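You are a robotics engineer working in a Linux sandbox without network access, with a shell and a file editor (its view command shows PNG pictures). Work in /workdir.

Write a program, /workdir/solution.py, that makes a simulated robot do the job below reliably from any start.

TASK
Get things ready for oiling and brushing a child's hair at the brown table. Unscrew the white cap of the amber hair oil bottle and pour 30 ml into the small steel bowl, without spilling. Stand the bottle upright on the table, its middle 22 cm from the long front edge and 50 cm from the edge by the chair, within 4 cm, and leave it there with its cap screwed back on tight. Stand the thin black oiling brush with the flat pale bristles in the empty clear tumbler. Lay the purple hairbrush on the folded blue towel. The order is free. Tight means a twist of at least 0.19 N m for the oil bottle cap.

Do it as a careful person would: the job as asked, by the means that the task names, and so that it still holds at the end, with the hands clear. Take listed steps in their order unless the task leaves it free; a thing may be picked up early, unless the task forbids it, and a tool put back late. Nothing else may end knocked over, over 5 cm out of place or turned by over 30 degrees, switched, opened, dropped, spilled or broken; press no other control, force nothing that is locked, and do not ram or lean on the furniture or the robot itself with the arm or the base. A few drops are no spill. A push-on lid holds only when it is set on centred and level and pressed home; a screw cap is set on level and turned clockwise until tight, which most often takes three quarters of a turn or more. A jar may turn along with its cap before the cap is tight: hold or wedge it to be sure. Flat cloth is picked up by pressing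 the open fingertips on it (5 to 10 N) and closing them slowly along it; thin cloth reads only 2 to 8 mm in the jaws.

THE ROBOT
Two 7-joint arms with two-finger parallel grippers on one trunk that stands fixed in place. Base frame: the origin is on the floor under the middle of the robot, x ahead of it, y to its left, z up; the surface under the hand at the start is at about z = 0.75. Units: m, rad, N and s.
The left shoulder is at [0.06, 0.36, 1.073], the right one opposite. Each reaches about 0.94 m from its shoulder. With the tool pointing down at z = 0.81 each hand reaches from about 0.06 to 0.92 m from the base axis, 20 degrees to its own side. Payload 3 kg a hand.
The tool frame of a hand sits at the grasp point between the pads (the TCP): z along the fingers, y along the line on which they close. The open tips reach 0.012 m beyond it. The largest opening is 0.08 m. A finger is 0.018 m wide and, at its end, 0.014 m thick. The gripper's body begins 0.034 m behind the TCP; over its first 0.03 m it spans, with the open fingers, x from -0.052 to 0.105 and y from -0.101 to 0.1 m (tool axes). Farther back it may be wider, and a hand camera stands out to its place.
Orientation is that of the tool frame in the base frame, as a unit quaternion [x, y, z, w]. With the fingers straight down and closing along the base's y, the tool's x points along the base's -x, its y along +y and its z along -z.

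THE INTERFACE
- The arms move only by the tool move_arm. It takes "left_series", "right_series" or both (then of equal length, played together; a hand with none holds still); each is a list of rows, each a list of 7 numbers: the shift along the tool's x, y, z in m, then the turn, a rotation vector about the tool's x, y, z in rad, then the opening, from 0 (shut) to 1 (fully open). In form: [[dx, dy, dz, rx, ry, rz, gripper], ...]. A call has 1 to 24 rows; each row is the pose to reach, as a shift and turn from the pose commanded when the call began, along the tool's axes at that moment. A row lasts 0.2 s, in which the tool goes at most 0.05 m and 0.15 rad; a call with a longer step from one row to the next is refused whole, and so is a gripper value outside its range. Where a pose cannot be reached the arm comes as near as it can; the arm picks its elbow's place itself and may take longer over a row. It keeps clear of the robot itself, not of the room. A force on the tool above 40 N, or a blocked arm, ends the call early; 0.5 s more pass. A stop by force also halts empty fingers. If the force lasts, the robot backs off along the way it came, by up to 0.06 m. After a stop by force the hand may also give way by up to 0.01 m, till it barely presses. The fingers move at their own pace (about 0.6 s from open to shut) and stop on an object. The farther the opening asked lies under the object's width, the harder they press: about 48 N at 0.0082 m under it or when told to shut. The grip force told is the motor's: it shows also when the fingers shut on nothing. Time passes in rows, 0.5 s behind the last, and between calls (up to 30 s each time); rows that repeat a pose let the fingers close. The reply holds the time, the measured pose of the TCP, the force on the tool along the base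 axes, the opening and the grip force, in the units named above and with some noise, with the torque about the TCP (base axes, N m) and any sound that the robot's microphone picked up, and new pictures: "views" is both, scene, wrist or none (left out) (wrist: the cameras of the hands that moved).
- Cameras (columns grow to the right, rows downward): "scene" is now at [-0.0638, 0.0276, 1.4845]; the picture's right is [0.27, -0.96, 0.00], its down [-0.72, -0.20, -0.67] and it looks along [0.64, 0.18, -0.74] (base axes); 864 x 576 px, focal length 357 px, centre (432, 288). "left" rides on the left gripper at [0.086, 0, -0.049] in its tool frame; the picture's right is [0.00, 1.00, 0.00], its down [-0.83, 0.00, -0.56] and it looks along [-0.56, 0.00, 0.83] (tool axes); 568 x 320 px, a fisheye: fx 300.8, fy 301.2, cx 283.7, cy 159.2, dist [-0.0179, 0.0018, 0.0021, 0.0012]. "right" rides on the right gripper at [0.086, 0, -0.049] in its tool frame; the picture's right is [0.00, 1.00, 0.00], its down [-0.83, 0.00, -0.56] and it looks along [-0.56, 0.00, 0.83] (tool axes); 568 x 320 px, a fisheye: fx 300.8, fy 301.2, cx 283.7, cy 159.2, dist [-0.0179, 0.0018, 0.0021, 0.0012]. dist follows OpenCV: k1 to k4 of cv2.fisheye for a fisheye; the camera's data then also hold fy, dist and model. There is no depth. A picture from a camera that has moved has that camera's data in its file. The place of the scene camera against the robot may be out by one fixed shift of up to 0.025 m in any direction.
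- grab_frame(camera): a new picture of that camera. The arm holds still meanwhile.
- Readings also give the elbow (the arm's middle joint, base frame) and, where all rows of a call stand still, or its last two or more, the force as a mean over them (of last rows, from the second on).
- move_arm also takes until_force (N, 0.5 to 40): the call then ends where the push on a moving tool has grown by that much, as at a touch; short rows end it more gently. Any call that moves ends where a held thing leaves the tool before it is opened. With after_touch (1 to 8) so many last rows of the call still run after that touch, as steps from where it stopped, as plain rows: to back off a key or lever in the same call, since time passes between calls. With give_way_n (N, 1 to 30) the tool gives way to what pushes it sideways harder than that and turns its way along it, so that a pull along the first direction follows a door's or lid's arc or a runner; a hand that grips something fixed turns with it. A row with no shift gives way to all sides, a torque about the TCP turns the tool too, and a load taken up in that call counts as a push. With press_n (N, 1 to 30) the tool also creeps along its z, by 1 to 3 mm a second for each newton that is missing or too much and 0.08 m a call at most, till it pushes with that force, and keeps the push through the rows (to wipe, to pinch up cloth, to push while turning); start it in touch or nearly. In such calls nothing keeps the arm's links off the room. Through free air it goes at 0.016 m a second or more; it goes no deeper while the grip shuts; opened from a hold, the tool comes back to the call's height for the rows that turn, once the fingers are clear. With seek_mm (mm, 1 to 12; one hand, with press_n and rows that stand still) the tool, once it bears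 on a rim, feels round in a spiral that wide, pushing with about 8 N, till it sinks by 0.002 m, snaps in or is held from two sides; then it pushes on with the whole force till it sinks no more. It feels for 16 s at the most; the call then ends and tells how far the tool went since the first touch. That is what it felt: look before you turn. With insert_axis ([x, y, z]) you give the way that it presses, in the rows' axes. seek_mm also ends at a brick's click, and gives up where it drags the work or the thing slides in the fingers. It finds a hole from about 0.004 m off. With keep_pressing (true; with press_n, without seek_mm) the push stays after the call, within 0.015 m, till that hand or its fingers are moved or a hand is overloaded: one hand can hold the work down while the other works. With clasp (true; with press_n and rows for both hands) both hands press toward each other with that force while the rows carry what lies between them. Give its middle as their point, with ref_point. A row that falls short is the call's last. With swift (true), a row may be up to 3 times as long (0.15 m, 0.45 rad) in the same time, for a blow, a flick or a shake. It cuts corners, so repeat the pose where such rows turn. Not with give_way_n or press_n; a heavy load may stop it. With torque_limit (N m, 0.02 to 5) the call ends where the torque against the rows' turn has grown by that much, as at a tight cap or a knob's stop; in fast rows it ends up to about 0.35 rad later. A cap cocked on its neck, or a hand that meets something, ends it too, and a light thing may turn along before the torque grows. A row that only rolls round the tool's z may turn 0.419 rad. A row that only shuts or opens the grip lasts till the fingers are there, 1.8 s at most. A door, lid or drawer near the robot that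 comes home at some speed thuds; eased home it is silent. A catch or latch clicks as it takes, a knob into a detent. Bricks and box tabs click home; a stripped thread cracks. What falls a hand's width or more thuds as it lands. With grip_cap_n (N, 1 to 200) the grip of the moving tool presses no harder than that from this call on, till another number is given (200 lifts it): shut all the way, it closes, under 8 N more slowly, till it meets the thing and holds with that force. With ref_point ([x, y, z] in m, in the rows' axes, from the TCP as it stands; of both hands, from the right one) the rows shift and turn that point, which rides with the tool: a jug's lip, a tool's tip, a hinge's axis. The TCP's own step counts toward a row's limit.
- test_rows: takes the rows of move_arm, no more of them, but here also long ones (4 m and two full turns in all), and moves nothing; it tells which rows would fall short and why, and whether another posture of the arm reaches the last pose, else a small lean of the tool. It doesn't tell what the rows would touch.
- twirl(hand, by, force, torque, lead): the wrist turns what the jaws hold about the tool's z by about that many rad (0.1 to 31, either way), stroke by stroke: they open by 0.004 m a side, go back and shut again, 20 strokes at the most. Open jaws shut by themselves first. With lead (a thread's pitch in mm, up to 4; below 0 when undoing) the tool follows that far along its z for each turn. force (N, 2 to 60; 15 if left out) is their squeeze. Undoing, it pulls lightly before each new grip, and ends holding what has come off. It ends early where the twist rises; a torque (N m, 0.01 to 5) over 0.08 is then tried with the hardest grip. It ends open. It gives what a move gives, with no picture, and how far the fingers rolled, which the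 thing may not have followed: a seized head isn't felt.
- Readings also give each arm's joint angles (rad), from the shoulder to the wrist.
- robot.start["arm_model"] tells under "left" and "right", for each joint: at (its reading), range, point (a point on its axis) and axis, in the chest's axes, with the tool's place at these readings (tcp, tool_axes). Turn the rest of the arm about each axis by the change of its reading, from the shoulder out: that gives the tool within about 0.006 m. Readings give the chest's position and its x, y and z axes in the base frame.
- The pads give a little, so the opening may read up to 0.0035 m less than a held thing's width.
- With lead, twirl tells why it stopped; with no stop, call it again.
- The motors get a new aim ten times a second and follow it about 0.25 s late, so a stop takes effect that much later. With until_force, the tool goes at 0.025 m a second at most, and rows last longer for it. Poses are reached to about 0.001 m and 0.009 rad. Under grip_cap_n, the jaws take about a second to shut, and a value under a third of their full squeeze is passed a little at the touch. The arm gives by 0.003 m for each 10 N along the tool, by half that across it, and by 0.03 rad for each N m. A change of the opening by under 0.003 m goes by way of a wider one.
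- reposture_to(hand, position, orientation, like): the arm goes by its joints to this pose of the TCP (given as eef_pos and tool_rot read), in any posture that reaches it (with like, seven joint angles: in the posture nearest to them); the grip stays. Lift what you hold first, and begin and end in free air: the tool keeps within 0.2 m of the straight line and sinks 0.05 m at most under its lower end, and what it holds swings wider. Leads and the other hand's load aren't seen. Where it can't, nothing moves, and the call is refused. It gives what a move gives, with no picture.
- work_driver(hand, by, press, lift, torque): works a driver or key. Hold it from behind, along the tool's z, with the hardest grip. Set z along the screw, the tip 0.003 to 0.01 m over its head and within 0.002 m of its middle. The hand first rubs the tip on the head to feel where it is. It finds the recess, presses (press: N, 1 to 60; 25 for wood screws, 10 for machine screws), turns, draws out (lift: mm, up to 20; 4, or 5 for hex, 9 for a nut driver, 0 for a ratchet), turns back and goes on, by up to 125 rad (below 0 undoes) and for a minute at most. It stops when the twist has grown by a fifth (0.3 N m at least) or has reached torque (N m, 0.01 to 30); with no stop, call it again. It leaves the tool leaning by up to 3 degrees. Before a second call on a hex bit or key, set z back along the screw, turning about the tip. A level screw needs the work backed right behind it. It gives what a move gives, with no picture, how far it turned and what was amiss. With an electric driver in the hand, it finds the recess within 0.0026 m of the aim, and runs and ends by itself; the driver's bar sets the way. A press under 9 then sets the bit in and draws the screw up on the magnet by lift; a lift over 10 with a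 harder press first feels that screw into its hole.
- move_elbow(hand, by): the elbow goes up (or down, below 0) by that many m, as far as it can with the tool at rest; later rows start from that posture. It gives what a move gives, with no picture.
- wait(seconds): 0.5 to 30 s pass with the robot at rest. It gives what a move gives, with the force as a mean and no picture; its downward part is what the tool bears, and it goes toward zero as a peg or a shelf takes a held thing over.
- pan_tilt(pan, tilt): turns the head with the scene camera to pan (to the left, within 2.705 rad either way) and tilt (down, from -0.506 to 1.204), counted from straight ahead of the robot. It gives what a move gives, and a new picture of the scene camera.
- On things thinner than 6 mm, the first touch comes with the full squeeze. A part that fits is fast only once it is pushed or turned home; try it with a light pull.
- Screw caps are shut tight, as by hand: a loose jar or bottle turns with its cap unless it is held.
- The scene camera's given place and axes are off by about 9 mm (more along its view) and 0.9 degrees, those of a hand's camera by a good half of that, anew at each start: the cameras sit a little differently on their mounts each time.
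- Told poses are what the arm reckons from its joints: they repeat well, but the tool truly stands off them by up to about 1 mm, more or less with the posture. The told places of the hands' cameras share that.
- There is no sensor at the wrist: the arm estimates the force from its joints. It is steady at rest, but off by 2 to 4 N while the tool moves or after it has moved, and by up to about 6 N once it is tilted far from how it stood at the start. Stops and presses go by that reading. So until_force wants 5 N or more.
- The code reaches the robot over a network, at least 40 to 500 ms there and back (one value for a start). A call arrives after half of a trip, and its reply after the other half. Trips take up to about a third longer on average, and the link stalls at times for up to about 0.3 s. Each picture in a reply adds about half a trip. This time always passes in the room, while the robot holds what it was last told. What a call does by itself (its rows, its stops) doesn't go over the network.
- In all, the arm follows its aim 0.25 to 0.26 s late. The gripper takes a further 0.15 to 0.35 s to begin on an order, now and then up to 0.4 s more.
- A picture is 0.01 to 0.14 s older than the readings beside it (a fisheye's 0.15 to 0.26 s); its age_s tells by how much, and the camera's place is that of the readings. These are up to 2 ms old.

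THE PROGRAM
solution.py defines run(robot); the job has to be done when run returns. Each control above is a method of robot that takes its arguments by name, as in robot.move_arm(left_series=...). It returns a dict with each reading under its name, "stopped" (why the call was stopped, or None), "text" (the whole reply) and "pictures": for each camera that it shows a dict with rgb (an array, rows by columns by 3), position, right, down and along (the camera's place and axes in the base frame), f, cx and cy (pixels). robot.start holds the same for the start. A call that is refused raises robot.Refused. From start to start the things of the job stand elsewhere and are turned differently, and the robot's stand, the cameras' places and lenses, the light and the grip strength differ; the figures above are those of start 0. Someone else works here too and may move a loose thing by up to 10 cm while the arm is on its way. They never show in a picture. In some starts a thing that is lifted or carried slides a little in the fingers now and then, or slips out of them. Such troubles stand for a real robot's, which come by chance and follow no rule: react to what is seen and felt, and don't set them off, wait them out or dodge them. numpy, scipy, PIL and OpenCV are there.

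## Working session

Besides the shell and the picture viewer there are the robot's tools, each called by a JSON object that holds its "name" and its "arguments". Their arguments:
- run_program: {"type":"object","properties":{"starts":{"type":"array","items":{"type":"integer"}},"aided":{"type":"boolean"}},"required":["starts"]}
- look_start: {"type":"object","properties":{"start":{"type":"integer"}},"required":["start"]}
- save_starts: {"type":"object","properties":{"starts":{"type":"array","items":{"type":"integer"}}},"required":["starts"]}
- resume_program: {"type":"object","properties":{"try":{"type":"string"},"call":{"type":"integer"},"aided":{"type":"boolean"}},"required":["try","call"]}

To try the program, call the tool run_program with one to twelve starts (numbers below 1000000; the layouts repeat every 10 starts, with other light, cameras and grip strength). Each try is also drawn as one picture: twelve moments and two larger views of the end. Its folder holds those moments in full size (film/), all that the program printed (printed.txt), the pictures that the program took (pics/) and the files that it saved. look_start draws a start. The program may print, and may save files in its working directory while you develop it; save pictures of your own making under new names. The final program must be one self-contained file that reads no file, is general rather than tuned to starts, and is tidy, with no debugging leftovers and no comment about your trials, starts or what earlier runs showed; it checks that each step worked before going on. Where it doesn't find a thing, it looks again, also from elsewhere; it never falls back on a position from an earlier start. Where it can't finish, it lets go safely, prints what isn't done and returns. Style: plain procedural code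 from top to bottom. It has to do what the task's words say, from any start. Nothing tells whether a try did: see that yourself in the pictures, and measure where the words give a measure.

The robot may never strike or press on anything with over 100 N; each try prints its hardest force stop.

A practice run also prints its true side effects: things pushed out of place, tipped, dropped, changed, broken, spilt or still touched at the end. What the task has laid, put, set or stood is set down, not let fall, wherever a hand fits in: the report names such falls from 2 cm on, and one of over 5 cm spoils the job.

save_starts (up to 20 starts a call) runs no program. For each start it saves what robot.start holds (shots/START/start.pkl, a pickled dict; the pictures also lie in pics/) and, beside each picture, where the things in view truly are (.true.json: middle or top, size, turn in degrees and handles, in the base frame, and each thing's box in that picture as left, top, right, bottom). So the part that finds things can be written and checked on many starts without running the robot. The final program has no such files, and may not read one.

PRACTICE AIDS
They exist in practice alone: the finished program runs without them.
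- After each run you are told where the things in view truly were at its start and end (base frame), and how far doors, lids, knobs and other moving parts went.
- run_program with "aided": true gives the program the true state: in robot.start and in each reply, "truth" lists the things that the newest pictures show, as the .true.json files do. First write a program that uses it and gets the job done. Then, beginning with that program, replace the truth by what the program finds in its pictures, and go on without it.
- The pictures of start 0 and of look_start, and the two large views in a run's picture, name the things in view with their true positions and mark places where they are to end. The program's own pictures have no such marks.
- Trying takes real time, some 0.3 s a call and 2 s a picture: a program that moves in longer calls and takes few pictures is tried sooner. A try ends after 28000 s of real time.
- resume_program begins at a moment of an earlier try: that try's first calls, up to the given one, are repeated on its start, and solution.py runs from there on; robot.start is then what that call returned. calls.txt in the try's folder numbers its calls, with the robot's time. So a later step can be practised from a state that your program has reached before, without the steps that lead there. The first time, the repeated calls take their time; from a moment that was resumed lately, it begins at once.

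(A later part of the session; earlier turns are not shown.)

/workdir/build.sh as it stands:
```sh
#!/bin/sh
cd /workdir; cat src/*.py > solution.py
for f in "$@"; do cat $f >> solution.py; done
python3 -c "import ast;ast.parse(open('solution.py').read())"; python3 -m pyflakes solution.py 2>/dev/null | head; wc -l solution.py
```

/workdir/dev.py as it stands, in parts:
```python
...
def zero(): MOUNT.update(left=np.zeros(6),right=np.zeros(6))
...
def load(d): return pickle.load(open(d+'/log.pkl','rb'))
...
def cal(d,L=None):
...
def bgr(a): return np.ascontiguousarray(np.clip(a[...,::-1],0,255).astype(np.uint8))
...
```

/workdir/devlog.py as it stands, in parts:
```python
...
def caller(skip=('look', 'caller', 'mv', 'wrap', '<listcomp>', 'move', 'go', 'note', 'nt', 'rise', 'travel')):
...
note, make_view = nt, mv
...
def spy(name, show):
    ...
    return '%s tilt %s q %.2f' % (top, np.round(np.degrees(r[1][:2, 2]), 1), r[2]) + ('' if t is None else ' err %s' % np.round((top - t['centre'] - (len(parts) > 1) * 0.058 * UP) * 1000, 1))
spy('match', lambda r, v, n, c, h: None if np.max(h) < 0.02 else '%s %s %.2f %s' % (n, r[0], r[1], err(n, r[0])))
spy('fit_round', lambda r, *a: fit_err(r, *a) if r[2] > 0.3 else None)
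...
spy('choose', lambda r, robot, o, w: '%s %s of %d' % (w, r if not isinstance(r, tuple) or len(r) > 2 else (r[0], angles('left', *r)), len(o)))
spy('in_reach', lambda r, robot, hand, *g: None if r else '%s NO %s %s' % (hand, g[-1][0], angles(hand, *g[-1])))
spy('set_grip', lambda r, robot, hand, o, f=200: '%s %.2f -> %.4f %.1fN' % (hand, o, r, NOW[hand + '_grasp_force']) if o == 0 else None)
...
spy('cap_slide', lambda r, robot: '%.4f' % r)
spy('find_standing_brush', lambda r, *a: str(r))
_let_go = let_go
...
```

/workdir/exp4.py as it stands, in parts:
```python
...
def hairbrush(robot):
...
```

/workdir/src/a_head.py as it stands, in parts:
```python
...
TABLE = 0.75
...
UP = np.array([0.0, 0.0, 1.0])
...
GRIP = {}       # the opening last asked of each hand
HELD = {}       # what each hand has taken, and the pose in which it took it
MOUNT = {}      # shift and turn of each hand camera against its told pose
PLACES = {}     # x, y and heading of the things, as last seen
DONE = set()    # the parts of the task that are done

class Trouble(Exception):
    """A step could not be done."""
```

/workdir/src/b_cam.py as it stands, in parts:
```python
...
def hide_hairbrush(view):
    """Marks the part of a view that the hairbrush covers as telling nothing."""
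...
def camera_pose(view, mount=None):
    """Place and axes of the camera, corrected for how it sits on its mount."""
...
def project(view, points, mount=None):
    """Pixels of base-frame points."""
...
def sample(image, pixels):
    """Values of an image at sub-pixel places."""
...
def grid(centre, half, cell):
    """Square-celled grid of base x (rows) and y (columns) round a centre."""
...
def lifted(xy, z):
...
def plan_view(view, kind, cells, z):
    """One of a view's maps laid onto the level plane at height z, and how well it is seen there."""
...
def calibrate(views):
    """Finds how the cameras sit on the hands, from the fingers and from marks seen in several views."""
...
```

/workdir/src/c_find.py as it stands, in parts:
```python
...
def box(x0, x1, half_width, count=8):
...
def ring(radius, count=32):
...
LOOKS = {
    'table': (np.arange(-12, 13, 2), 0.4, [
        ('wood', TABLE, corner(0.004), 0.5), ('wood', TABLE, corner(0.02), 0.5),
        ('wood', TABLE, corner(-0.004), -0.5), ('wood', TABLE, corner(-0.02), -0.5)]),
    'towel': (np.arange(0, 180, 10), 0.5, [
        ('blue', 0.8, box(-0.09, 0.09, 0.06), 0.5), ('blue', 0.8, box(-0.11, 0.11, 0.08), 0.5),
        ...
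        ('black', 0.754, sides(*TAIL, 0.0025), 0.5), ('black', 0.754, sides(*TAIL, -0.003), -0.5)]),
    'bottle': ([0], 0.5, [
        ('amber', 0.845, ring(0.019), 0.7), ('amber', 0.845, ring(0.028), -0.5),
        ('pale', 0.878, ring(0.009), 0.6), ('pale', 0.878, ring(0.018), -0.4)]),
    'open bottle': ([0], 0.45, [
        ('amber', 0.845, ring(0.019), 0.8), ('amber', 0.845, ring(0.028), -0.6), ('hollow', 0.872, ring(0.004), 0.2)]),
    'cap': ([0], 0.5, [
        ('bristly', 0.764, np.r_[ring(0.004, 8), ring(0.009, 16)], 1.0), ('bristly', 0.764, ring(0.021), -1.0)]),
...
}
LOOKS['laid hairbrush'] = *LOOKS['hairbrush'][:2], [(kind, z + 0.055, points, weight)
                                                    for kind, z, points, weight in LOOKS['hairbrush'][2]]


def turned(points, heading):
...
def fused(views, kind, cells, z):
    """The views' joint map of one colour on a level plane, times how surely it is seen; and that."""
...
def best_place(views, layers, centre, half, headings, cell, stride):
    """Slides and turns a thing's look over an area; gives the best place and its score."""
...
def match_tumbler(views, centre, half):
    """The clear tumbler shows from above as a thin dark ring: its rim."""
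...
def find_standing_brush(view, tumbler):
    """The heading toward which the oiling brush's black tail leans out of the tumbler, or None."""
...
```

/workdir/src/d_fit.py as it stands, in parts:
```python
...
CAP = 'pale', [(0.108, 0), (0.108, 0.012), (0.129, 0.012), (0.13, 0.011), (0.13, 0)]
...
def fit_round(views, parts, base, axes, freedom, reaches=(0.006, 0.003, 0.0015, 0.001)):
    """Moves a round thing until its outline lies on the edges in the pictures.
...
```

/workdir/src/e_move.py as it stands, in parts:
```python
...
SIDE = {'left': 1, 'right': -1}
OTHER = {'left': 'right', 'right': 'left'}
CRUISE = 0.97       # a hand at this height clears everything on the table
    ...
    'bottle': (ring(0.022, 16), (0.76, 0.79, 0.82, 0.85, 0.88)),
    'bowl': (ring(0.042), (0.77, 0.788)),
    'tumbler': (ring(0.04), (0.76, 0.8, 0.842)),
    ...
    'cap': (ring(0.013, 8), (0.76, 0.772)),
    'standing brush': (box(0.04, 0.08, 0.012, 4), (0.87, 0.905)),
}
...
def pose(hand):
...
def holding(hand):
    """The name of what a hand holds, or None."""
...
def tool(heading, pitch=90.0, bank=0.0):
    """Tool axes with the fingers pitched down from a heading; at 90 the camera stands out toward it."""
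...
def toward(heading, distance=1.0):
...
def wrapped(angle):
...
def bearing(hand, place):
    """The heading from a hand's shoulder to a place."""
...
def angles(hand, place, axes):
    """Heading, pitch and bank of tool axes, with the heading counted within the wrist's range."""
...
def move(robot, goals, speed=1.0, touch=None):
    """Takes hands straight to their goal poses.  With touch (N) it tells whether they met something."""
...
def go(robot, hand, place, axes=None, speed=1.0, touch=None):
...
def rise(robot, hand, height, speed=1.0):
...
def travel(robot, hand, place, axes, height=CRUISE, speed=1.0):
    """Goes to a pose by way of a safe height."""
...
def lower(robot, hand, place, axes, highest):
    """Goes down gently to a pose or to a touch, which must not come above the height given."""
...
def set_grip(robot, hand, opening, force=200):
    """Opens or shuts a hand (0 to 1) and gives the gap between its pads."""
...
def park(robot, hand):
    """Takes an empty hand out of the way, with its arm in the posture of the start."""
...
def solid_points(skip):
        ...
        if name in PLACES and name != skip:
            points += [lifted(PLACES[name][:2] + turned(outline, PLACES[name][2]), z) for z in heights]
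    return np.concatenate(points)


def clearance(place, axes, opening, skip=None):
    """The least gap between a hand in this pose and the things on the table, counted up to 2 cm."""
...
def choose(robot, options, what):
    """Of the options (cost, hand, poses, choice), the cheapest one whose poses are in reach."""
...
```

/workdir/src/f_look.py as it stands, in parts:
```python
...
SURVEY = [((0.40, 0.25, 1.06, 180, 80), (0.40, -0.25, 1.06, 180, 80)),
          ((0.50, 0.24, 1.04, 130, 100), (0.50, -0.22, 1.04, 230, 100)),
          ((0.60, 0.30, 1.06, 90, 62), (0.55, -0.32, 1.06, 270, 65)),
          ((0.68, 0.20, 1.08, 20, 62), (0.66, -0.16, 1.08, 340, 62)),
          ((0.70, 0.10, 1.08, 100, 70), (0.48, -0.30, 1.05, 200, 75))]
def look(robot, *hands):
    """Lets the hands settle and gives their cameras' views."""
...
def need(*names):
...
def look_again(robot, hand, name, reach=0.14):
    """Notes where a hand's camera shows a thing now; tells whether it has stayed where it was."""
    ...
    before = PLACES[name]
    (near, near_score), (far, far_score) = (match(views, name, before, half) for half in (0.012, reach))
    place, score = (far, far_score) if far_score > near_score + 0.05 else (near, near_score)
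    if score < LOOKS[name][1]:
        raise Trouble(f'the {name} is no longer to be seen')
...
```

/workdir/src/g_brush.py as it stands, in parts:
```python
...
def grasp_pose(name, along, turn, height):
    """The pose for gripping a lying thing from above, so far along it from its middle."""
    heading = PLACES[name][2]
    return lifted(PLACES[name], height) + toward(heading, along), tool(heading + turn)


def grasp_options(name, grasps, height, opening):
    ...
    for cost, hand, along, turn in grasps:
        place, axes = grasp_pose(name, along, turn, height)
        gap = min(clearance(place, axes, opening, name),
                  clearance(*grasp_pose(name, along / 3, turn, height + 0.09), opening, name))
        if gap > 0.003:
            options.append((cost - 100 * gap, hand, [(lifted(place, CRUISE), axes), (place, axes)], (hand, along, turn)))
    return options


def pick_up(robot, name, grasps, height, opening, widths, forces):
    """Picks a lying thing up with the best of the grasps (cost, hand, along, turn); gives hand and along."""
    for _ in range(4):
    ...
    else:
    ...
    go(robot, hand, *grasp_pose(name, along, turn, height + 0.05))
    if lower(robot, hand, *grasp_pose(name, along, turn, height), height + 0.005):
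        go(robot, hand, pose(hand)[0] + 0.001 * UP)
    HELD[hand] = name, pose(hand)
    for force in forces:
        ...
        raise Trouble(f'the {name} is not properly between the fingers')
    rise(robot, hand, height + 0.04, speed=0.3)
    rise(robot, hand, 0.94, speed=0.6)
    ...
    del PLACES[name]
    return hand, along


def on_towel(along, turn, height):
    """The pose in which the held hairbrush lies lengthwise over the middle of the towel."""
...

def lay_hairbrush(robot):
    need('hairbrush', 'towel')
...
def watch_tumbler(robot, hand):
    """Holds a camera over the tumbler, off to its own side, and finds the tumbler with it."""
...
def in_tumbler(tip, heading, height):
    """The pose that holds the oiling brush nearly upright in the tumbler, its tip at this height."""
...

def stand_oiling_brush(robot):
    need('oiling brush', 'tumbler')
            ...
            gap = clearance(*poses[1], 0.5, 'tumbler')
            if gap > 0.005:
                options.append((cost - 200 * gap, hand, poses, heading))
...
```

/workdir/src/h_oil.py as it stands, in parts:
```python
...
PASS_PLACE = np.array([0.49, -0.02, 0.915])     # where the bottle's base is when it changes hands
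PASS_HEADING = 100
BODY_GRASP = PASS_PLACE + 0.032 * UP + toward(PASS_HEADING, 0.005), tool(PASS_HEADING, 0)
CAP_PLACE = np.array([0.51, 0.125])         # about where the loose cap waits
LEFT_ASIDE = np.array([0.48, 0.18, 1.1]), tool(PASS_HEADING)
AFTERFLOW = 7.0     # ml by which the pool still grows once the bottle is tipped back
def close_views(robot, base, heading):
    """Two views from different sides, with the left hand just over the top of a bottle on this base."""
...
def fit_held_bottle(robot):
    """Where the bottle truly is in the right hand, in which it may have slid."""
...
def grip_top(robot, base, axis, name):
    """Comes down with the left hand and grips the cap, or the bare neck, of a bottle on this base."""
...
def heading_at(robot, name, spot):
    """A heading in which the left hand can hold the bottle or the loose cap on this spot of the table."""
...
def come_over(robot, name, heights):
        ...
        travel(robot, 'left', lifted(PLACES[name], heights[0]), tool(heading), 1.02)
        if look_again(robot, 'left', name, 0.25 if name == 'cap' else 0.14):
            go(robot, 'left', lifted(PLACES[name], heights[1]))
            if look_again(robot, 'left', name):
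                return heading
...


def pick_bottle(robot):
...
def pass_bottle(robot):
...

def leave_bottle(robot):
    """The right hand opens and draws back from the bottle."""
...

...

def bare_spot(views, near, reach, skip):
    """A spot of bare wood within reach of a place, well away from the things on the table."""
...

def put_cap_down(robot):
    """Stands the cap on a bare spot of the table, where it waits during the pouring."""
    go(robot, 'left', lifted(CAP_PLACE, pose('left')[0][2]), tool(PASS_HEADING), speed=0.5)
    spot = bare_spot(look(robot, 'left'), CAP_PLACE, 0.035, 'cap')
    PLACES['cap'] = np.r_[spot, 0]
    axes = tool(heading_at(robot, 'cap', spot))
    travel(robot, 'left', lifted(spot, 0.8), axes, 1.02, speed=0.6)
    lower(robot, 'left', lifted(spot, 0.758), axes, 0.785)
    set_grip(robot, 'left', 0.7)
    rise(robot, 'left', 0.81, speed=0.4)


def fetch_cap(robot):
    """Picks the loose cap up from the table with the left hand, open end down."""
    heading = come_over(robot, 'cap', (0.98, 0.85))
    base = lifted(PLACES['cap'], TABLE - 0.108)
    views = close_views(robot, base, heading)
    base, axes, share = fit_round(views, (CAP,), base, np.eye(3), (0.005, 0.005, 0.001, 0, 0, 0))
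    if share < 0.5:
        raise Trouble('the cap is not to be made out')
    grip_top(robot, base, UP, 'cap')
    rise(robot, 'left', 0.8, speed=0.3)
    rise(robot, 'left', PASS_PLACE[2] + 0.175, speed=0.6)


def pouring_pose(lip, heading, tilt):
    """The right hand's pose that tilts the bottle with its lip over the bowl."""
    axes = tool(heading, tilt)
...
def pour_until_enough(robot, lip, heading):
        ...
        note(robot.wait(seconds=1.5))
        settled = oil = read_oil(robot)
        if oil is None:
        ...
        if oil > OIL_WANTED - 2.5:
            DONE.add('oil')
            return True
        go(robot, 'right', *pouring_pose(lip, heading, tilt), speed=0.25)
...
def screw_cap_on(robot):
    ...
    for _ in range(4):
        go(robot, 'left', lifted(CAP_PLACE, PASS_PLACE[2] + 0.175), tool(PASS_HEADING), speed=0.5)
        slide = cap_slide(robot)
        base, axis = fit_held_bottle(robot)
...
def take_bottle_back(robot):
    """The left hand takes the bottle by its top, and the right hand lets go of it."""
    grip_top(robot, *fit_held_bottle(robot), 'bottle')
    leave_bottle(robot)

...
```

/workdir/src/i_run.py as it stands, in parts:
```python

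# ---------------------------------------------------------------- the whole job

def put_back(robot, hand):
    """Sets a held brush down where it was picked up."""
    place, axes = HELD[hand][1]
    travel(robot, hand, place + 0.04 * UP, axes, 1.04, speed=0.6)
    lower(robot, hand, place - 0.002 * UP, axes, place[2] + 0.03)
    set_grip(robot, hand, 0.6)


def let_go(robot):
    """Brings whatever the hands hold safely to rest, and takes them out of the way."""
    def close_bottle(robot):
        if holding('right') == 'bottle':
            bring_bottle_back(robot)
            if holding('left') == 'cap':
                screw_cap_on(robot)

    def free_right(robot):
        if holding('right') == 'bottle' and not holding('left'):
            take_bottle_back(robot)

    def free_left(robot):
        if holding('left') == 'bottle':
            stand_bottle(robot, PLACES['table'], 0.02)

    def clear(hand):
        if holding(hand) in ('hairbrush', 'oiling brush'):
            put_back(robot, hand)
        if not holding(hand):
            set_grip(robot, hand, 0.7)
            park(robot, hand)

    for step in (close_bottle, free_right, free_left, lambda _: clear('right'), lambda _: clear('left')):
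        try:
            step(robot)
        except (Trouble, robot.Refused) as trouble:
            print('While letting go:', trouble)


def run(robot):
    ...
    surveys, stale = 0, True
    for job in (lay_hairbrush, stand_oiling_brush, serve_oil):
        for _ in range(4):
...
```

View /workdir/v/a.png

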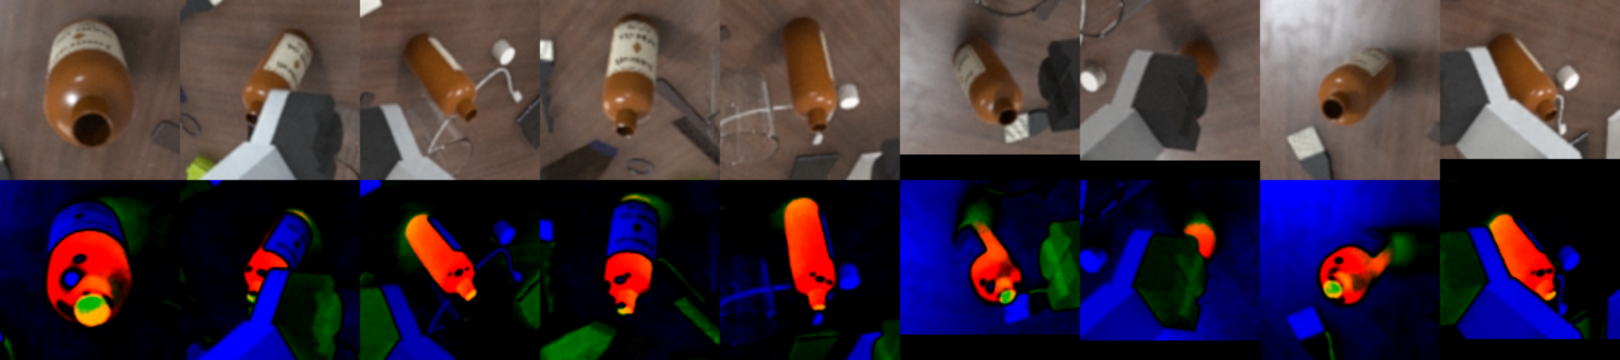

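```bash
cd /workdir; cat > ed.py <<'E'
def sub(f,a,b):
    f='/workdir/src/'+[x for x in __import__('os').listdir('/workdir/src') if x.startswith(f)][0]
    s=open(f).read(); assert s.count(a)==1,(f,a,s.count(a)); open(f,'w').write(s.replace(a,b))
def fn(f,name,new):
    import re,os
    f='/workdir/src/'+[x for x in os.listdir('/workdir/src') if x.startswith(f)][0]
    s=open(f).read(); m=re.search(r'^def '+name+r'\(.*?(?=^\S|\Z)',s,re.S|re.M); 
    body=re.search(r'^def '+name+r'\(.*\n(?:(?:[ \t].*)?\n)*',s,re.M); old=body.group(0); tail=len(old)-len(old.rstrip('\n'))
    open(f,'w').write(s.replace(old,(new.strip('\n')+'\n'*tail) if new.strip() else ''))
E
python3 - <<'E'
from ed import *
# ---- finders
sub('c','''LOOKS['laid hairbrush'] = *LOOKS['hairbrush'][:2], [(kind, z + 0.055, points, weight)
                                                    for kind, z, points, weight in LOOKS['hairbrush'][2]]
''','''TOWEL_THICKNESS = 0.055


def looks(name):
    return LOOKS['open bottle' if name == 'bottle' and 'cap' not in DONE else name]
''')
sub('c',"'bottle': ([0], 0.5, [","'bottle': ([0], 0.57, [")
sub('c',"'open bottle': ([0], 0.45, [","'open bottle': ([0], 0.42, [")
sub('c',"'cap': ([0], 0.5, [","'cap': ([0], 0.87, [")
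fn('c','match','''
def match(views, name, centre=(0.58, 0.0), half=(0.4, 0.72), lift=0.0):
    """The place and heading in an area at which a thing fits the views best, and its score."""
    if name == 'tumbler':
        return match_tumbler(views, centre, half)
    headings = looks(name)[0]
    layers = [(kind, z + lift, points, weight) for kind, z, points, weight in looks(name)[2]]
    cell = 0.004 if name in ('table', 'towel') else 0.002
    place, _ = best_place(views, layers, centre, half, headings, cell, 2)
    near = np.unique(place[2] + np.ptp(headings[:2]) * np.linspace(-1, 1, 13))
    return best_place(views, layers, place, 5 * cell, near, cell / 2, 1)
''')
fn('c','find','''
def find(views, name):
    """Notes where on the table the views show a thing; tells whether they do."""
    area = {'table': ((0.58, 0.0), (0.25, 0.3)), 'cap': ((0.56, 0.0), (0.26, 0.55))}.get(name, ())
    lifts = np.linspace(0, TOWEL_THICKNESS, 3) if name == 'hairbrush' else [0.0]
    place, score = max((match(views, name, *area, lift=lift) for lift in lifts), key=lambda found: found[1])
    PLACES.pop(name, None)
    if score > looks(name)[1]:
        PLACES[name] = place
    return name in PLACES


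def over_towel(points, margin=0.0):
    offsets = turned(points[..., :2] - PLACES['towel'][:2], -PLACES['towel'][2])
    return (np.abs(offsets) < np.array([0.119, 0.088]) - margin).all(-1)


def lift_of(name, along=0.0):
    """How high the towel props up the hairbrush, so far along it, when it lies wholly or partly on it."""
    if name != 'hairbrush' or 'towel' not in PLACES:
        return 0.0
    steps, balance = np.arange(-0.115, 0.116, 0.005), 0.02
    propped = steps[over_towel(PLACES[name][:2] + steps[:, None] * turned((1, 0), PLACES[name][2]), 0.008)]
    if len(propped) == 0:
        return 0.0
    edge = propped[np.abs(propped - balance).argmin()]
    foot = -0.115 * np.sign(edge - balance)
    return TOWEL_THICKNESS * (1.0 if abs(edge - balance) < 0.003 else (along - foot) / (edge - foot))
''')
sub('e','''            points += [lifted(PLACES[name][:2] + turned(outline, PLACES[name][2]), z) for z in heights]''',
'''            spots = PLACES[name][:2] + turned(outline, PLACES[name][2])
            points += [lifted(spots, z + lift_of(name)) for z in heights]''')
sub('e',"""    'bowl': (ring(0.042)""","""    'fallen bottle': (box(-0.061, 0.069, 0.022), (0.77, 0.794)),
    'bowl': (ring(0.042)""")
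# ---- looking
fn('f','survey','''
def look_around(robot, hands, attempt):
    """Views of the whole table, from other places at each attempt."""
    shift = toward(120 * attempt, 0.04 * min(attempt, 1))
    views = []
    for hand in hands:
        GRIP[hand] = 1.0
        rise(robot, hand, 1.04)
    for stop in SURVEY:
        move(robot, {hand: (np.array(spot[:3]) + shift, tool(*spot[3:]))
                     for hand, spot in zip(HANDS, stop) if hand in hands})
        views += look(robot, *hands)
    for hand in hands:
        park(robot, hand)
    return views


def survey(robot, attempt):
    """Notes where the things are that are still to be handled."""
    views = look_around(robot, HANDS, attempt)
    if 'cameras' not in DONE and calibrate(views):
        DONE.add('cameras')
    for name in ('table', 'towel', 'hairbrush', 'tumbler', 'oiling brush', 'bowl', 'bottle', 'cap'):
        if name not in DONE:
            find(views, name)
    PLACES.pop('fallen bottle', None)
    if 'bottle' not in PLACES:
        find(views, 'fallen bottle')
''')
sub('f','''(match(views, name, before, half) for half in (0.012, reach))''','''(match(views, name, before, half, lift_of(name, -0.04))
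                                            for half in (0.012, reach))''')
sub('f','LOOKS[name][1]','looks(name)[1]')
# ---- brushes
sub('g','''    return lifted(PLACES[name], height) + toward(heading, along), tool(heading + turn)''',
'''    return lifted(PLACES[name], height + lift_of(name, along)) + toward(heading, along), tool(heading + turn)''')
sub('g','if gap > 0.003:','if gap > 0.005:')
sub('g','''    if lower(robot, hand, *grasp_pose(name, along, turn, height), height + 0.005):
        go(robot, hand, pose(hand)[0] + 0.001 * UP)
''','''    place, axes = grasp_pose(name, along, turn, height)
    propped = lift_of(name) > 0
    if lower(robot, hand, place, axes, place[2] + (0.03 if propped else 0.005)):
        go(robot, hand, pose(hand)[0] + (0.006 if propped else 0.001) * UP)
''')
sub('g','''    rise(robot, hand, height + 0.04, speed=0.3)''','''    rise(robot, hand, place[2] + 0.04, speed=0.3)''')
fn('g','lay_hairbrush','''
def beside_towel(turn):
    """A pose from which the camera sees the towel past the held hairbrush."""
    heading = PLACES['towel'][2] + turn
    side = max((toward(heading + 90), toward(heading - 90)), key=lambda way: way @ (1, -0.5, 0))
    return lifted(PLACES['towel'], 1.02) + toward(heading, 0.06) + 0.18 * side, tool(heading)


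def hairbrush_is_laid():
    ends = PLACES['hairbrush'][:2] + turned([(-0.06, 0), (0.07, 0)], PLACES['hairbrush'][2])
    return over_towel(ends, 0.015).all()


def carry_hairbrush(robot):
    """Takes the hairbrush from where it lies to the middle of the towel."""
    grasps = [(abs(along + 0.05) * 20 + (turn == 0) * 0.7, 'left', along, turn)
              for along in (-0.035, -0.05, -0.065, -0.08, -0.095) for turn in (180, 0)]
    hand, along, flip = pick_up(robot, 'hairbrush', grasps, 0.764, 0.6, (0.016, 0.036), [200])
    along *= np.cos(np.radians(flip))
    for _ in range(4):
        options = [(abs(wrapped(PLACES['towel'][2] + turn - 100)), hand,
                    [beside_towel(turn), on_towel(along, turn, 0.92), on_towel(along, turn, 0.81)], turn)
                   for turn in (0, 180)]
        turn = choose(robot, options, 'the towel')
        heading = PLACES['towel'][2] + turn
        travel(robot, hand, *beside_towel(turn), 0.94, speed=0.7)
        if look_again(robot, hand, 'towel'):
            go(robot, hand, *on_towel(along, heading - PLACES['towel'][2], CRUISE), speed=0.7)
            go(robot, hand, *on_towel(along, heading - PLACES['towel'][2], 0.87), speed=0.7)
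            if still_there(robot, hand, 'towel'):
                break
    else:
        raise Trouble('the towel does not stay in its place')
    if not lower(robot, hand, *on_towel(along, heading - PLACES['towel'][2], 0.8), 0.845):
        raise Trouble('the hairbrush has not met the towel')
    set_grip(robot, hand, 0.6)
    rise(robot, hand, 0.92, speed=0.7)
    go(robot, hand, *on_towel(0.06, heading - PLACES['towel'][2], 1.04))
    PLACES['hairbrush'] = np.r_[PLACES['towel'][:2], heading + flip]
    look_again(robot, hand, 'hairbrush')
    look_again(robot, hand, 'towel')
    park(robot, hand)


def lay_hairbrush(robot):
    need('hairbrush', 'towel')
    if not hairbrush_is_laid():
        carry_hairbrush(robot)
    if not hairbrush_is_laid():
        raise Trouble('the hairbrush does not lie on the towel')
    DONE.update(('hairbrush', 'towel'))
''')
sub('g','''; gives hand and along."""''','''; gives all but its cost."""''')
sub('g','''    return hand, along

''','''    return hand, along, turn

''')
fn('g','stand_oiling_brush','''
def carry_oiling_brush(robot):
    """Takes the oiling brush from where it lies into the tumbler; gives the hand that has watched."""
    grasps = [(abs(along + 0.06) * 50 + abs(turn - 180) / 5 + (hand == 'left') * 3, hand, along, turn)
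              for hand in HANDS for along in (-0.06, -0.05, -0.07) for turn in (180, 170, 190)]
    hand, along, _ = pick_up(robot, 'oiling brush', grasps, 0.7625, 0.4, (0.004, 0.02), [7, 20])
    tip = np.array([along - 0.0845, 0, 0.008])
    rise(robot, hand, 1.04, speed=0.6)
    go(robot, hand, pose(hand)[0], tool(bearing(hand, pose(hand)[0]) - SIDE[hand] * 110, 80), speed=0.7)
    for _ in range(4):
        watch_tumbler(robot, OTHER[hand])
        options = []
        for cost, turn in enumerate((60, 75, 45, 90, 30, 105)):
            heading = bearing(hand, PLACES['tumbler']) - SIDE[hand] * turn
            poses = [in_tumbler(tip, heading, height) for height in (0.92, 0.76)]
            gap = clearance(*poses[1], 0.5, 'tumbler')
            if gap > 0.005:
                options.append((cost - 200 * gap, hand, poses, heading))
        heading = choose(robot, options, 'the tumbler')
        go(robot, hand, *in_tumbler(tip, heading, 0.92), speed=0.7)
        go(robot, hand, *in_tumbler(tip, heading, 0.87), speed=0.5)
        if look_again(robot, OTHER[hand], 'tumbler'):
            go(robot, hand, *in_tumbler(tip, heading, 0.865), speed=0.5)
            go(robot, hand, *in_tumbler(tip, heading, 0.81), touch=6)
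            if still_there(robot, OTHER[hand], 'tumbler'):
                break
        rise(robot, hand, 1.06, speed=0.5)
    else:
        raise Trouble('the tumbler does not stay in its place')
    lower(robot, hand, *in_tumbler(tip, heading, 0.758), in_tumbler(tip, heading, 0.785)[0][2])
    set_grip(robot, hand, 0.5)
    place, axes = pose(hand)
    go(robot, hand, place - 0.05 * axes[:, 2], speed=0.4)
    park(robot, hand)
    return OTHER[hand]


def stand_oiling_brush(robot):
    need('tumbler')
    watcher = carry_oiling_brush(robot) if 'oiling brush' in PLACES else 'left'
    watch_tumbler(robot, watcher)
    lean = find_standing_brush(look(robot, watcher)[0], PLACES['tumbler'])
    park(robot, watcher)
    if lean is None:
        raise Trouble('the oiling brush does not stand in the tumbler')
    PLACES['standing brush'] = np.r_[PLACES['tumbler'][:2], lean]
    DONE.update(('oiling brush', 'tumbler'))
''')
open('src/f_look.py','a').write('''

def still_there(robot, hand, name):
    """Whether a thing, of which a hand or its load hides a part, is still where it was last seen."""
    views = look(robot, hand)
    if name == 'towel':
        hide_hairbrush(views[0])
    place, score = match(views, name, PLACES[name], 0.012)
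    return score > 0.75 * looks(name)[1] and np.linalg.norm(place[:2] - PLACES[name][:2]) < 0.025
''')
E
python3 - <<'E'
from dev import *
def fsb(view,tumbler):
    out=[]
    lengths = np.linspace(0.1, 0.155, 12)[:, None]
    for heading in range(0, 360, 4):
        way = turned((1, 0), heading)
        for lean in np.radians(np.arange(24, 42, 3)):
            tail = lifted(tumbler[:2] + 0.035 * way, 0.842) + (lengths - 0.098) * lifted(np.sin(lean) * way, np.cos(lean))
            beside = np.cross(tail[-1] - tail[0], camera_pose(view)[0] - tail[0])
            beside *= 0.009 / np.linalg.norm(beside)
            black = [sample(view['black'], project(view, tail + k * beside)) for k in (-1, 0, 1)]
            out.append((float(np.mean(black[1] - np.maximum(black[0], black[2]))),heading,round(np.degrees(lean))))
    return max(out)
ims=[]
for d,idx in (('runs/014_start1',(63,65,80,81)),('runs/014_start2',(52,54,55))):
    L=load(d); zero(); calibrate(views(L[:10])); np.save(d+'/mount.npy',np.array([MOUNT[h] for h in HANDS]))
    for i in idx:
        v=views([L[i]])[0]; p=L[i]['places']['tumbler']
        print(d[-1],i,fsb(v,p),[round(float(match([v],'tumbler',p[:2]+o,0.001)[1]),2) for o in ((0,0),(0.06,0),(-0.06,0),(0,0.06),(0,-0.06))])
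        u=project(v,lifted(p,0.84)).astype(int); ims.append(cv2.resize(np.vstack([bgr(v['rgb'])[u[1]-60:u[1]+80,u[0]-55:u[0]+55],bgr(np.dstack([v['black'],v['black'],v['bristly']])*255)[u[1]-60:u[1]+80,u[0]-55:u[0]+55]]),(210,535)))
cv2.imwrite('v/a.png',np.hstack(ims))
E
```

```text
1 63 (0.4233264923095703, 132, 36) [0.84, 0.37, 0.32, 0.43, 0.44]
1 65 (0.9145813584327698, 92, 24) [0.53, 0.21, 0.28, 0.32, 0.19]
1 80 (0.7175362706184387, 92, 24) [0.59, 0.25, 0.26, 0.36, 0.23]
1 81 (0.5282697081565857, 60, 36) [0.85, 0.32, 0.36, 0.38, 0.44]
2 52 (0.27788254618644714, 108, 24) [0.96, 0.36, 0.39, 0.39, 0.37]
2 54 (0.21296179294586182, 104, 27) [0.59, 0.17, 0.28, 0.33, 0.22]
2 55 (0.561860978603363, 84, 36) [0.92, 0.39, 0.35, 0.34, 0.39]
```

View /workdir/v/a.png

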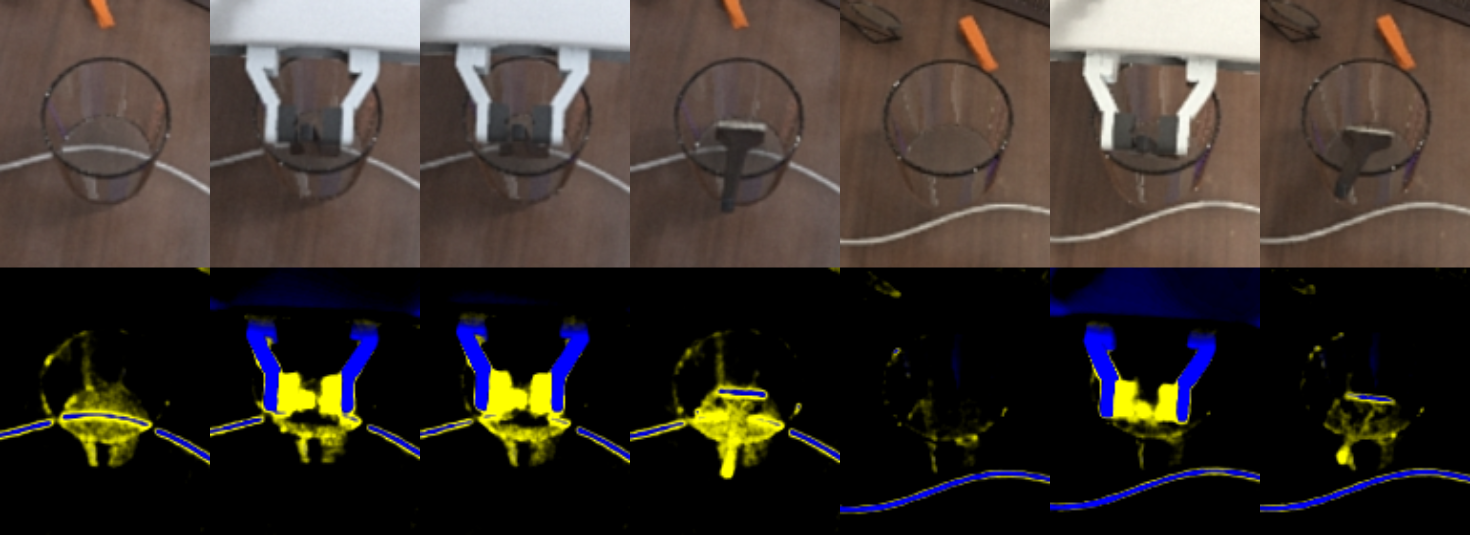

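```bash
cd /workdir; python3 - <<'E'
from ed import *
fn('c','find_standing_brush','''
def darkened(before, after):
    """The share of the tumbler's inside that has grown darker between two views from one place."""
    cells = grid(PLACES['tumbler'], 0.028, 0.001)
    old, new = (cv2.GaussianBlur(plan_view(view, 'light', cells, 0.815)[0], (0, 0), 1.0) for view in (before, after))
    return (old - new > 0.15).mean()
''')
sub('a','''DONE = set()''','''VIEWS = {}      # the view in which each thing was last looked at closely
DONE = set()''')
sub('e',"'standing brush': (box(0.04, 0.08, 0.012, 4), (0.87, 0.905)),","'standing brush': (ring(0.075), (0.87, 0.905)),")
sub('f','''    PLACES[name] = place
    turn''','''    PLACES[name], VIEWS[name] = place, views[0]
    turn''')
sub('f','0.75 * looks','0.85 * looks')
sub('g','''        watch_tumbler(robot, OTHER[hand])
''','''        watch_tumbler(robot, OTHER[hand])
        VIEWS['empty tumbler'] = VIEWS['tumbler']
''')
sub('g','''into the tumbler; gives the hand that has watched."""''','''into the tumbler, while the other hand watches."""''')
sub('g','''    park(robot, hand)
    return OTHER[hand]
''','''    park(robot, hand)
''')
fn('g','stand_oiling_brush','''
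def stand_oiling_brush(robot):
    need('tumbler')
    if 'oiling brush' in PLACES or 'empty tumbler' not in VIEWS:
        need('oiling brush')
        carry_oiling_brush(robot)
    empty = VIEWS['empty tumbler']
    travel(robot, empty['hand'], empty['tcp'], empty['tool'], 1.05)
    stayed = look_again(robot, empty['hand'], 'tumbler')
    park(robot, empty['hand'])
    if not stayed or darkened(empty, VIEWS['tumbler']) < 0.04:
        raise Trouble('the oiling brush does not stand in the tumbler')
    PLACES['standing brush'] = PLACES['tumbler']
    DONE.update(('oiling brush', 'tumbler'))
''')
# ---- oil
sub('h','''CAP_PLACE = np.array([0.51, 0.125])         # about where the loose cap waits
LEFT_ASIDE = np.array([0.48, 0.18, 1.1]), tool(PASS_HEADING)''','''CAP_PLACE = np.array([0.51, 0.07])          # about where the loose cap waits
LEFT_ASIDE = np.array([0.5, 0.16, 1.09]), tool(PASS_HEADING)''')
fn('h','bare_spot','''
def bare_spot(views, near, reach):
    """A spot of bare wood within reach of a place, well away from the things on the table."""
    cells = grid(near, reach + 0.04, 0.005)
    wood = cv2.blur(fused(views, 'wood', cells, TABLE)[..., 0], (5, 5))
    wood = cv2.erode(wood, np.ones((13, 13)))[8:-8, 8:-8].ravel()
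    spots = cells[8:-8, 8:-8].reshape(-1, 2)
    room = np.linalg.norm(spots[:, None] - solid_points('cap')[:, :2], axis=2).min(1)
    return spots[np.argmax(wood + 10 * np.minimum(room, 0.12) - 2 * np.linalg.norm(spots - near, axis=1))]


def hold_bottle_aside(robot, y):
    """Takes the right hand, with the bottle upright, well clear of the left hand's work at this y."""
    place = np.r_[BODY_GRASP[0][0], min(y - 0.26, -0.2), BODY_GRASP[0][2]]
    if holding('right') and pose('right')[0][1] > place[1]:
        go(robot, 'right', place, BODY_GRASP[1], speed=0.5)
''')
fn('h','put_cap_down','''
def put_cap_down(robot):
    """Stands the cap on a bare spot of the table, where it waits during the pouring."""
    travel(robot, 'left', *LEFT_ASIDE, 1.05, speed=0.5)
    hold_bottle_aside(robot, CAP_PLACE[1])
    spot = bare_spot(look(robot, 'left'), CAP_PLACE, 0.09)
    PLACES['cap'] = np.r_[spot, 0]
    hold_bottle_aside(robot, spot[1])
    axes = tool(heading_at(robot, 'cap', spot))
    travel(robot, 'left', lifted(spot, 0.8), axes, 1.02, speed=0.6)
    lower(robot, 'left', lifted(spot, 0.758), axes, 0.78)
    set_grip(robot, 'left', 0.7)
    rise(robot, 'left', 0.81, speed=0.4)
''')
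fn('h','fetch_cap','''
def fetch_cap(robot):
    """Picks the loose cap up from the table with the left hand, open end down."""
    need('cap')
    hold_bottle_aside(robot, PLACES['cap'][1])
    heading = come_over(robot, 'cap', (0.98, 0.85))
    base = lifted(PLACES['cap'], TABLE - 0.108)
    views = close_views(robot, base, heading)
    base, axes, share = fit_round(views, (CAP,), base, np.eye(3), (0.005, 0.005, 0.001, 0, 0, 0))
    if share < 0.5:
        raise Trouble('the cap is not to be made out')
    grip_top(robot, base, UP, 'cap')
    rise(robot, 'left', 0.8, speed=0.3)
    rise(robot, 'left', 1.0, speed=0.6)
''')
sub('h',"look_again(robot, 'left', name, 0.25 if name == 'cap' else 0.14)","look_again(robot, 'left', name)")
fn('h','bring_bottle_back','''
def right_bottle(robot):
    """Takes the left hand aside, and brings the bottle in the right hand upright at its carrying height."""
    travel(robot, 'left', *LEFT_ASIDE, 1.05, speed=0.6)
    heading, tilt, _ = angles('right', *pose('right'))
    place = lifted(pose('right')[0], BODY_GRASP[0][2])
    if tilt > 30:
        go(robot, 'right', place, tool(heading, 30), speed=0.4)
    go(robot, 'right', place, BODY_GRASP[1], speed=0.5)


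def bring_bottle_back(robot):
    """Takes the bottle in the right hand to where the left hand can reach its top."""
    if np.linalg.norm(pose('right')[0] - BODY_GRASP[0]) > 0.005:
        right_bottle(robot)
        go(robot, 'right', *BODY_GRASP, speed=0.5)
        go(robot, 'right', *BODY_GRASP)
''')
sub('h','''        go(robot, 'left', lifted(CAP_PLACE, PASS_PLACE[2] + 0.175), tool(PASS_HEADING), speed=0.5)
''','''        travel(robot, 'left', *LEFT_ASIDE, 1.05, speed=0.5)
''')
sub('h','''    for _ in range(4):
        travel(robot, 'left', *LEFT_ASIDE, 1.05, speed=0.5)
''','''    bring_bottle_back(robot)
    for _ in range(4):
        travel(robot, 'left', *LEFT_ASIDE, 1.05, speed=0.5)
''')
sub('h','''            DONE.add('oil')
''','''            DONE.update(('oil', 'bowl'))
''')
sub('h','settled = oil =','oil =')
sub('h','''    grip_top(robot, *fit_held_bottle(robot), 'bottle')
''','''    bring_bottle_back(robot)
    grip_top(robot, *fit_held_bottle(robot), 'bottle')
''')
sub('h','''def leave_bottle(robot):''','''def pick_fallen_bottle(robot):
    """Lifts the lying bottle with the right hand, round its body, and turns it upright."""
    grasps = [(abs(turn), 'right', -0.029, turn) for turn in (0, 10, -10, 20, -20)]
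    pick_up(robot, 'fallen bottle', grasps, 0.767, 0.9, (0.035, 0.048), [200])
    HELD['right'] = 'bottle', pose('right')
    rise(robot, 'right', CRUISE, speed=0.5)
    go(robot, 'right', np.array([0.5, -0.15, CRUISE]), tool(PASS_HEADING + 30, 80), speed=0.6)
    bring_bottle_back(robot)


def leave_bottle(robot):''')
fn('h','serve_oil','''
def open_and_pour(robot):
    """Takes the cap off the bottle in the right hand and pours, from wherever that has got to."""
    if holding('left') == 'cap':
        put_cap_down(robot)
    bring_bottle_back(robot)
    base, axis = fit_held_bottle(robot)
    place, axes = pose('right')
    lip = (base + 0.122 * axis + toward(PASS_HEADING, 0.008) - place) @ axes
    if 'cap' in DONE:
        unscrew_cap(robot, base, axis)
        put_cap_down(robot)
    pour_oil(robot, lip)


def close_bottle(robot):
    """Puts the cap, wherever it is, back on the bottle in the right hand."""
    for attempt in range(4):
        try:
            if holding('left') != 'cap':
                right_bottle(robot)
                if attempt > 0 or 'cap' not in PLACES:
                    hold_bottle_aside(robot, -0.05)
                    find(look_around(robot, ['left'], attempt), 'cap')
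                fetch_cap(robot)
            return screw_cap_on(robot)
        except Trouble as trouble:
            if not holding('right'):
                raise
            print('Trouble:', trouble)
    raise Trouble('the bottle is still open')


def serve_oil(robot):
    need('table', 'bowl')
    if 'fallen bottle' in PLACES:
        pick_fallen_bottle(robot)
    else:
        pick_bottle(robot)
        if not {'oil', 'cap'} <= DONE:
            pass_bottle(robot)
    for attempt in range(3):
        try:
            if 'oil' not in DONE:
                open_and_pour(robot)
        except Trouble as trouble:
            if attempt == 2 or not holding('right'):
                raise
            print('Trouble:', trouble)
    if 'cap' not in DONE:
        close_bottle(robot)
    if holding('right'):
        take_bottle_back(robot)
    stand_bottle(robot, PLACES['table'], 0.02)
    park(robot, 'left')
    if np.linalg.norm(PLACES['bottle'][:2] - PLACES['table'][:2]) > 0.027:
        raise Trouble('the bottle does not stand on its place')
    DONE.add('bottle')
''')
open('src/i_run.py','w').write('''

# ---------------------------------------------------------------- the whole job

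def put_back(robot, hand):
    """Sets a held brush down where it was picked up."""
    place, axes = HELD[hand][1]
    travel(robot, hand, place + 0.04 * UP, axes, 1.04, speed=0.6)
    lower(robot, hand, place - 0.002 * UP, axes, place[2] + 0.03)
    set_grip(robot, hand, 0.6)


def let_go(robot):
    """Brings whatever the hands hold safely to rest, and takes them out of the way."""
    steps = (
        (lambda: holding('right') == 'bottle' and holding('left') != 'bottle' and 'cap' not in DONE, close_bottle, ()),
        (lambda: holding('left') == 'cap', put_cap_down, ()),
        (lambda: holding('right') == holding('left') == 'bottle', leave_bottle, ()),
        (lambda: holding('right') == 'bottle', take_bottle_back, ()),
        (lambda: holding('left') == 'bottle', stand_bottle, (PLACES.get('table'), 0.02)),
        (lambda: holding('right') == 'oiling brush', put_back, ('right',)),
        (lambda: holding('left') in ('hairbrush', 'oiling brush'), put_back, ('left',)),
        (lambda: not holding('right'), withdraw, ('right',)),
        (lambda: not holding('left'), withdraw, ('left',)))
    for is_due, step, arguments in steps:
        try:
            if is_due():
                step(robot, *arguments)
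        except (Trouble, robot.Refused) as trouble:
            print('Trouble while letting go:', trouble)


def withdraw(robot, hand):
    set_grip(robot, hand, 0.7)
    park(robot, hand)


def run(robot):
    note(robot.start)
    GRIP.update(left=1.0, right=1.0)
    MOUNT.update(left=np.zeros(6), right=np.zeros(6))
    DONE.add('cap')
    jobs = ('hairbrush', lay_hairbrush), ('oiling brush', stand_oiling_brush), ('bottle', serve_oil)
    surveys, stale = 0, True
    for part, job in jobs * 6:
        if part in DONE:
            continue
        try:
            if stale:
                surveys += 1
                survey(robot, surveys - 1)
                stale = False
            job(robot)
        except (Trouble, robot.Refused) as trouble:
            print('Trouble:', trouble)
            stale = True
            let_go(robot)
    undone = [words for part, words in (('hairbrush', 'the hairbrush is not on the towel'),
                                        ('oiling brush', 'the oiling brush is not in the tumbler'),
                                        ('oil', 'the oil is not poured'),
                                        ('cap', 'the cap is not screwed on'),
                                        ('bottle', 'the bottle is not on its place')) if part not in DONE]
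    print('Not done: ' + '; '.join(undone) if undone else 'All done.')
''')
s=open('devlog.py').read()
s=s.replace("spy('find_standing_brush', lambda r, *a: str(r))","spy('darkened', lambda r, *a: '%.3f' % r)\nspy('still_there', lambda r, *a: str(r))\nspy('bare_spot', lambda r, *a: str(r))")
s=s.replace("spy('match', lambda r, v, n, c, h: None if np.max(h) < 0.02 else","spy('match', lambda r, v, n, c=0, h=1, lift=0: None if np.max(h) < 0.02 and caller(('wrap','<lambda>','caller')).find('still') < 0 else")
s=s.replace("spy('in_reach'","0 and spy('in_reach'")
open('devlog.py','w').write(s)
E
./build.sh devlog.py; python3 - <<'E'
from dev import *
for d,a,b in (('runs/014_start1',63,(78,81)),('runs/014_start2',52,(55,))):
    L=load(d); cal(d); PLACES.update(L[a]['places'])
    print([darkened(views([L[a]])[0],views([L[i]])[0]) for i in b])
E
```

```text
1503 solution.py
[np.float64(0.002770083102493075), np.float64(0.311788242536165)]
[np.float64(0.2342259156663589)]
```

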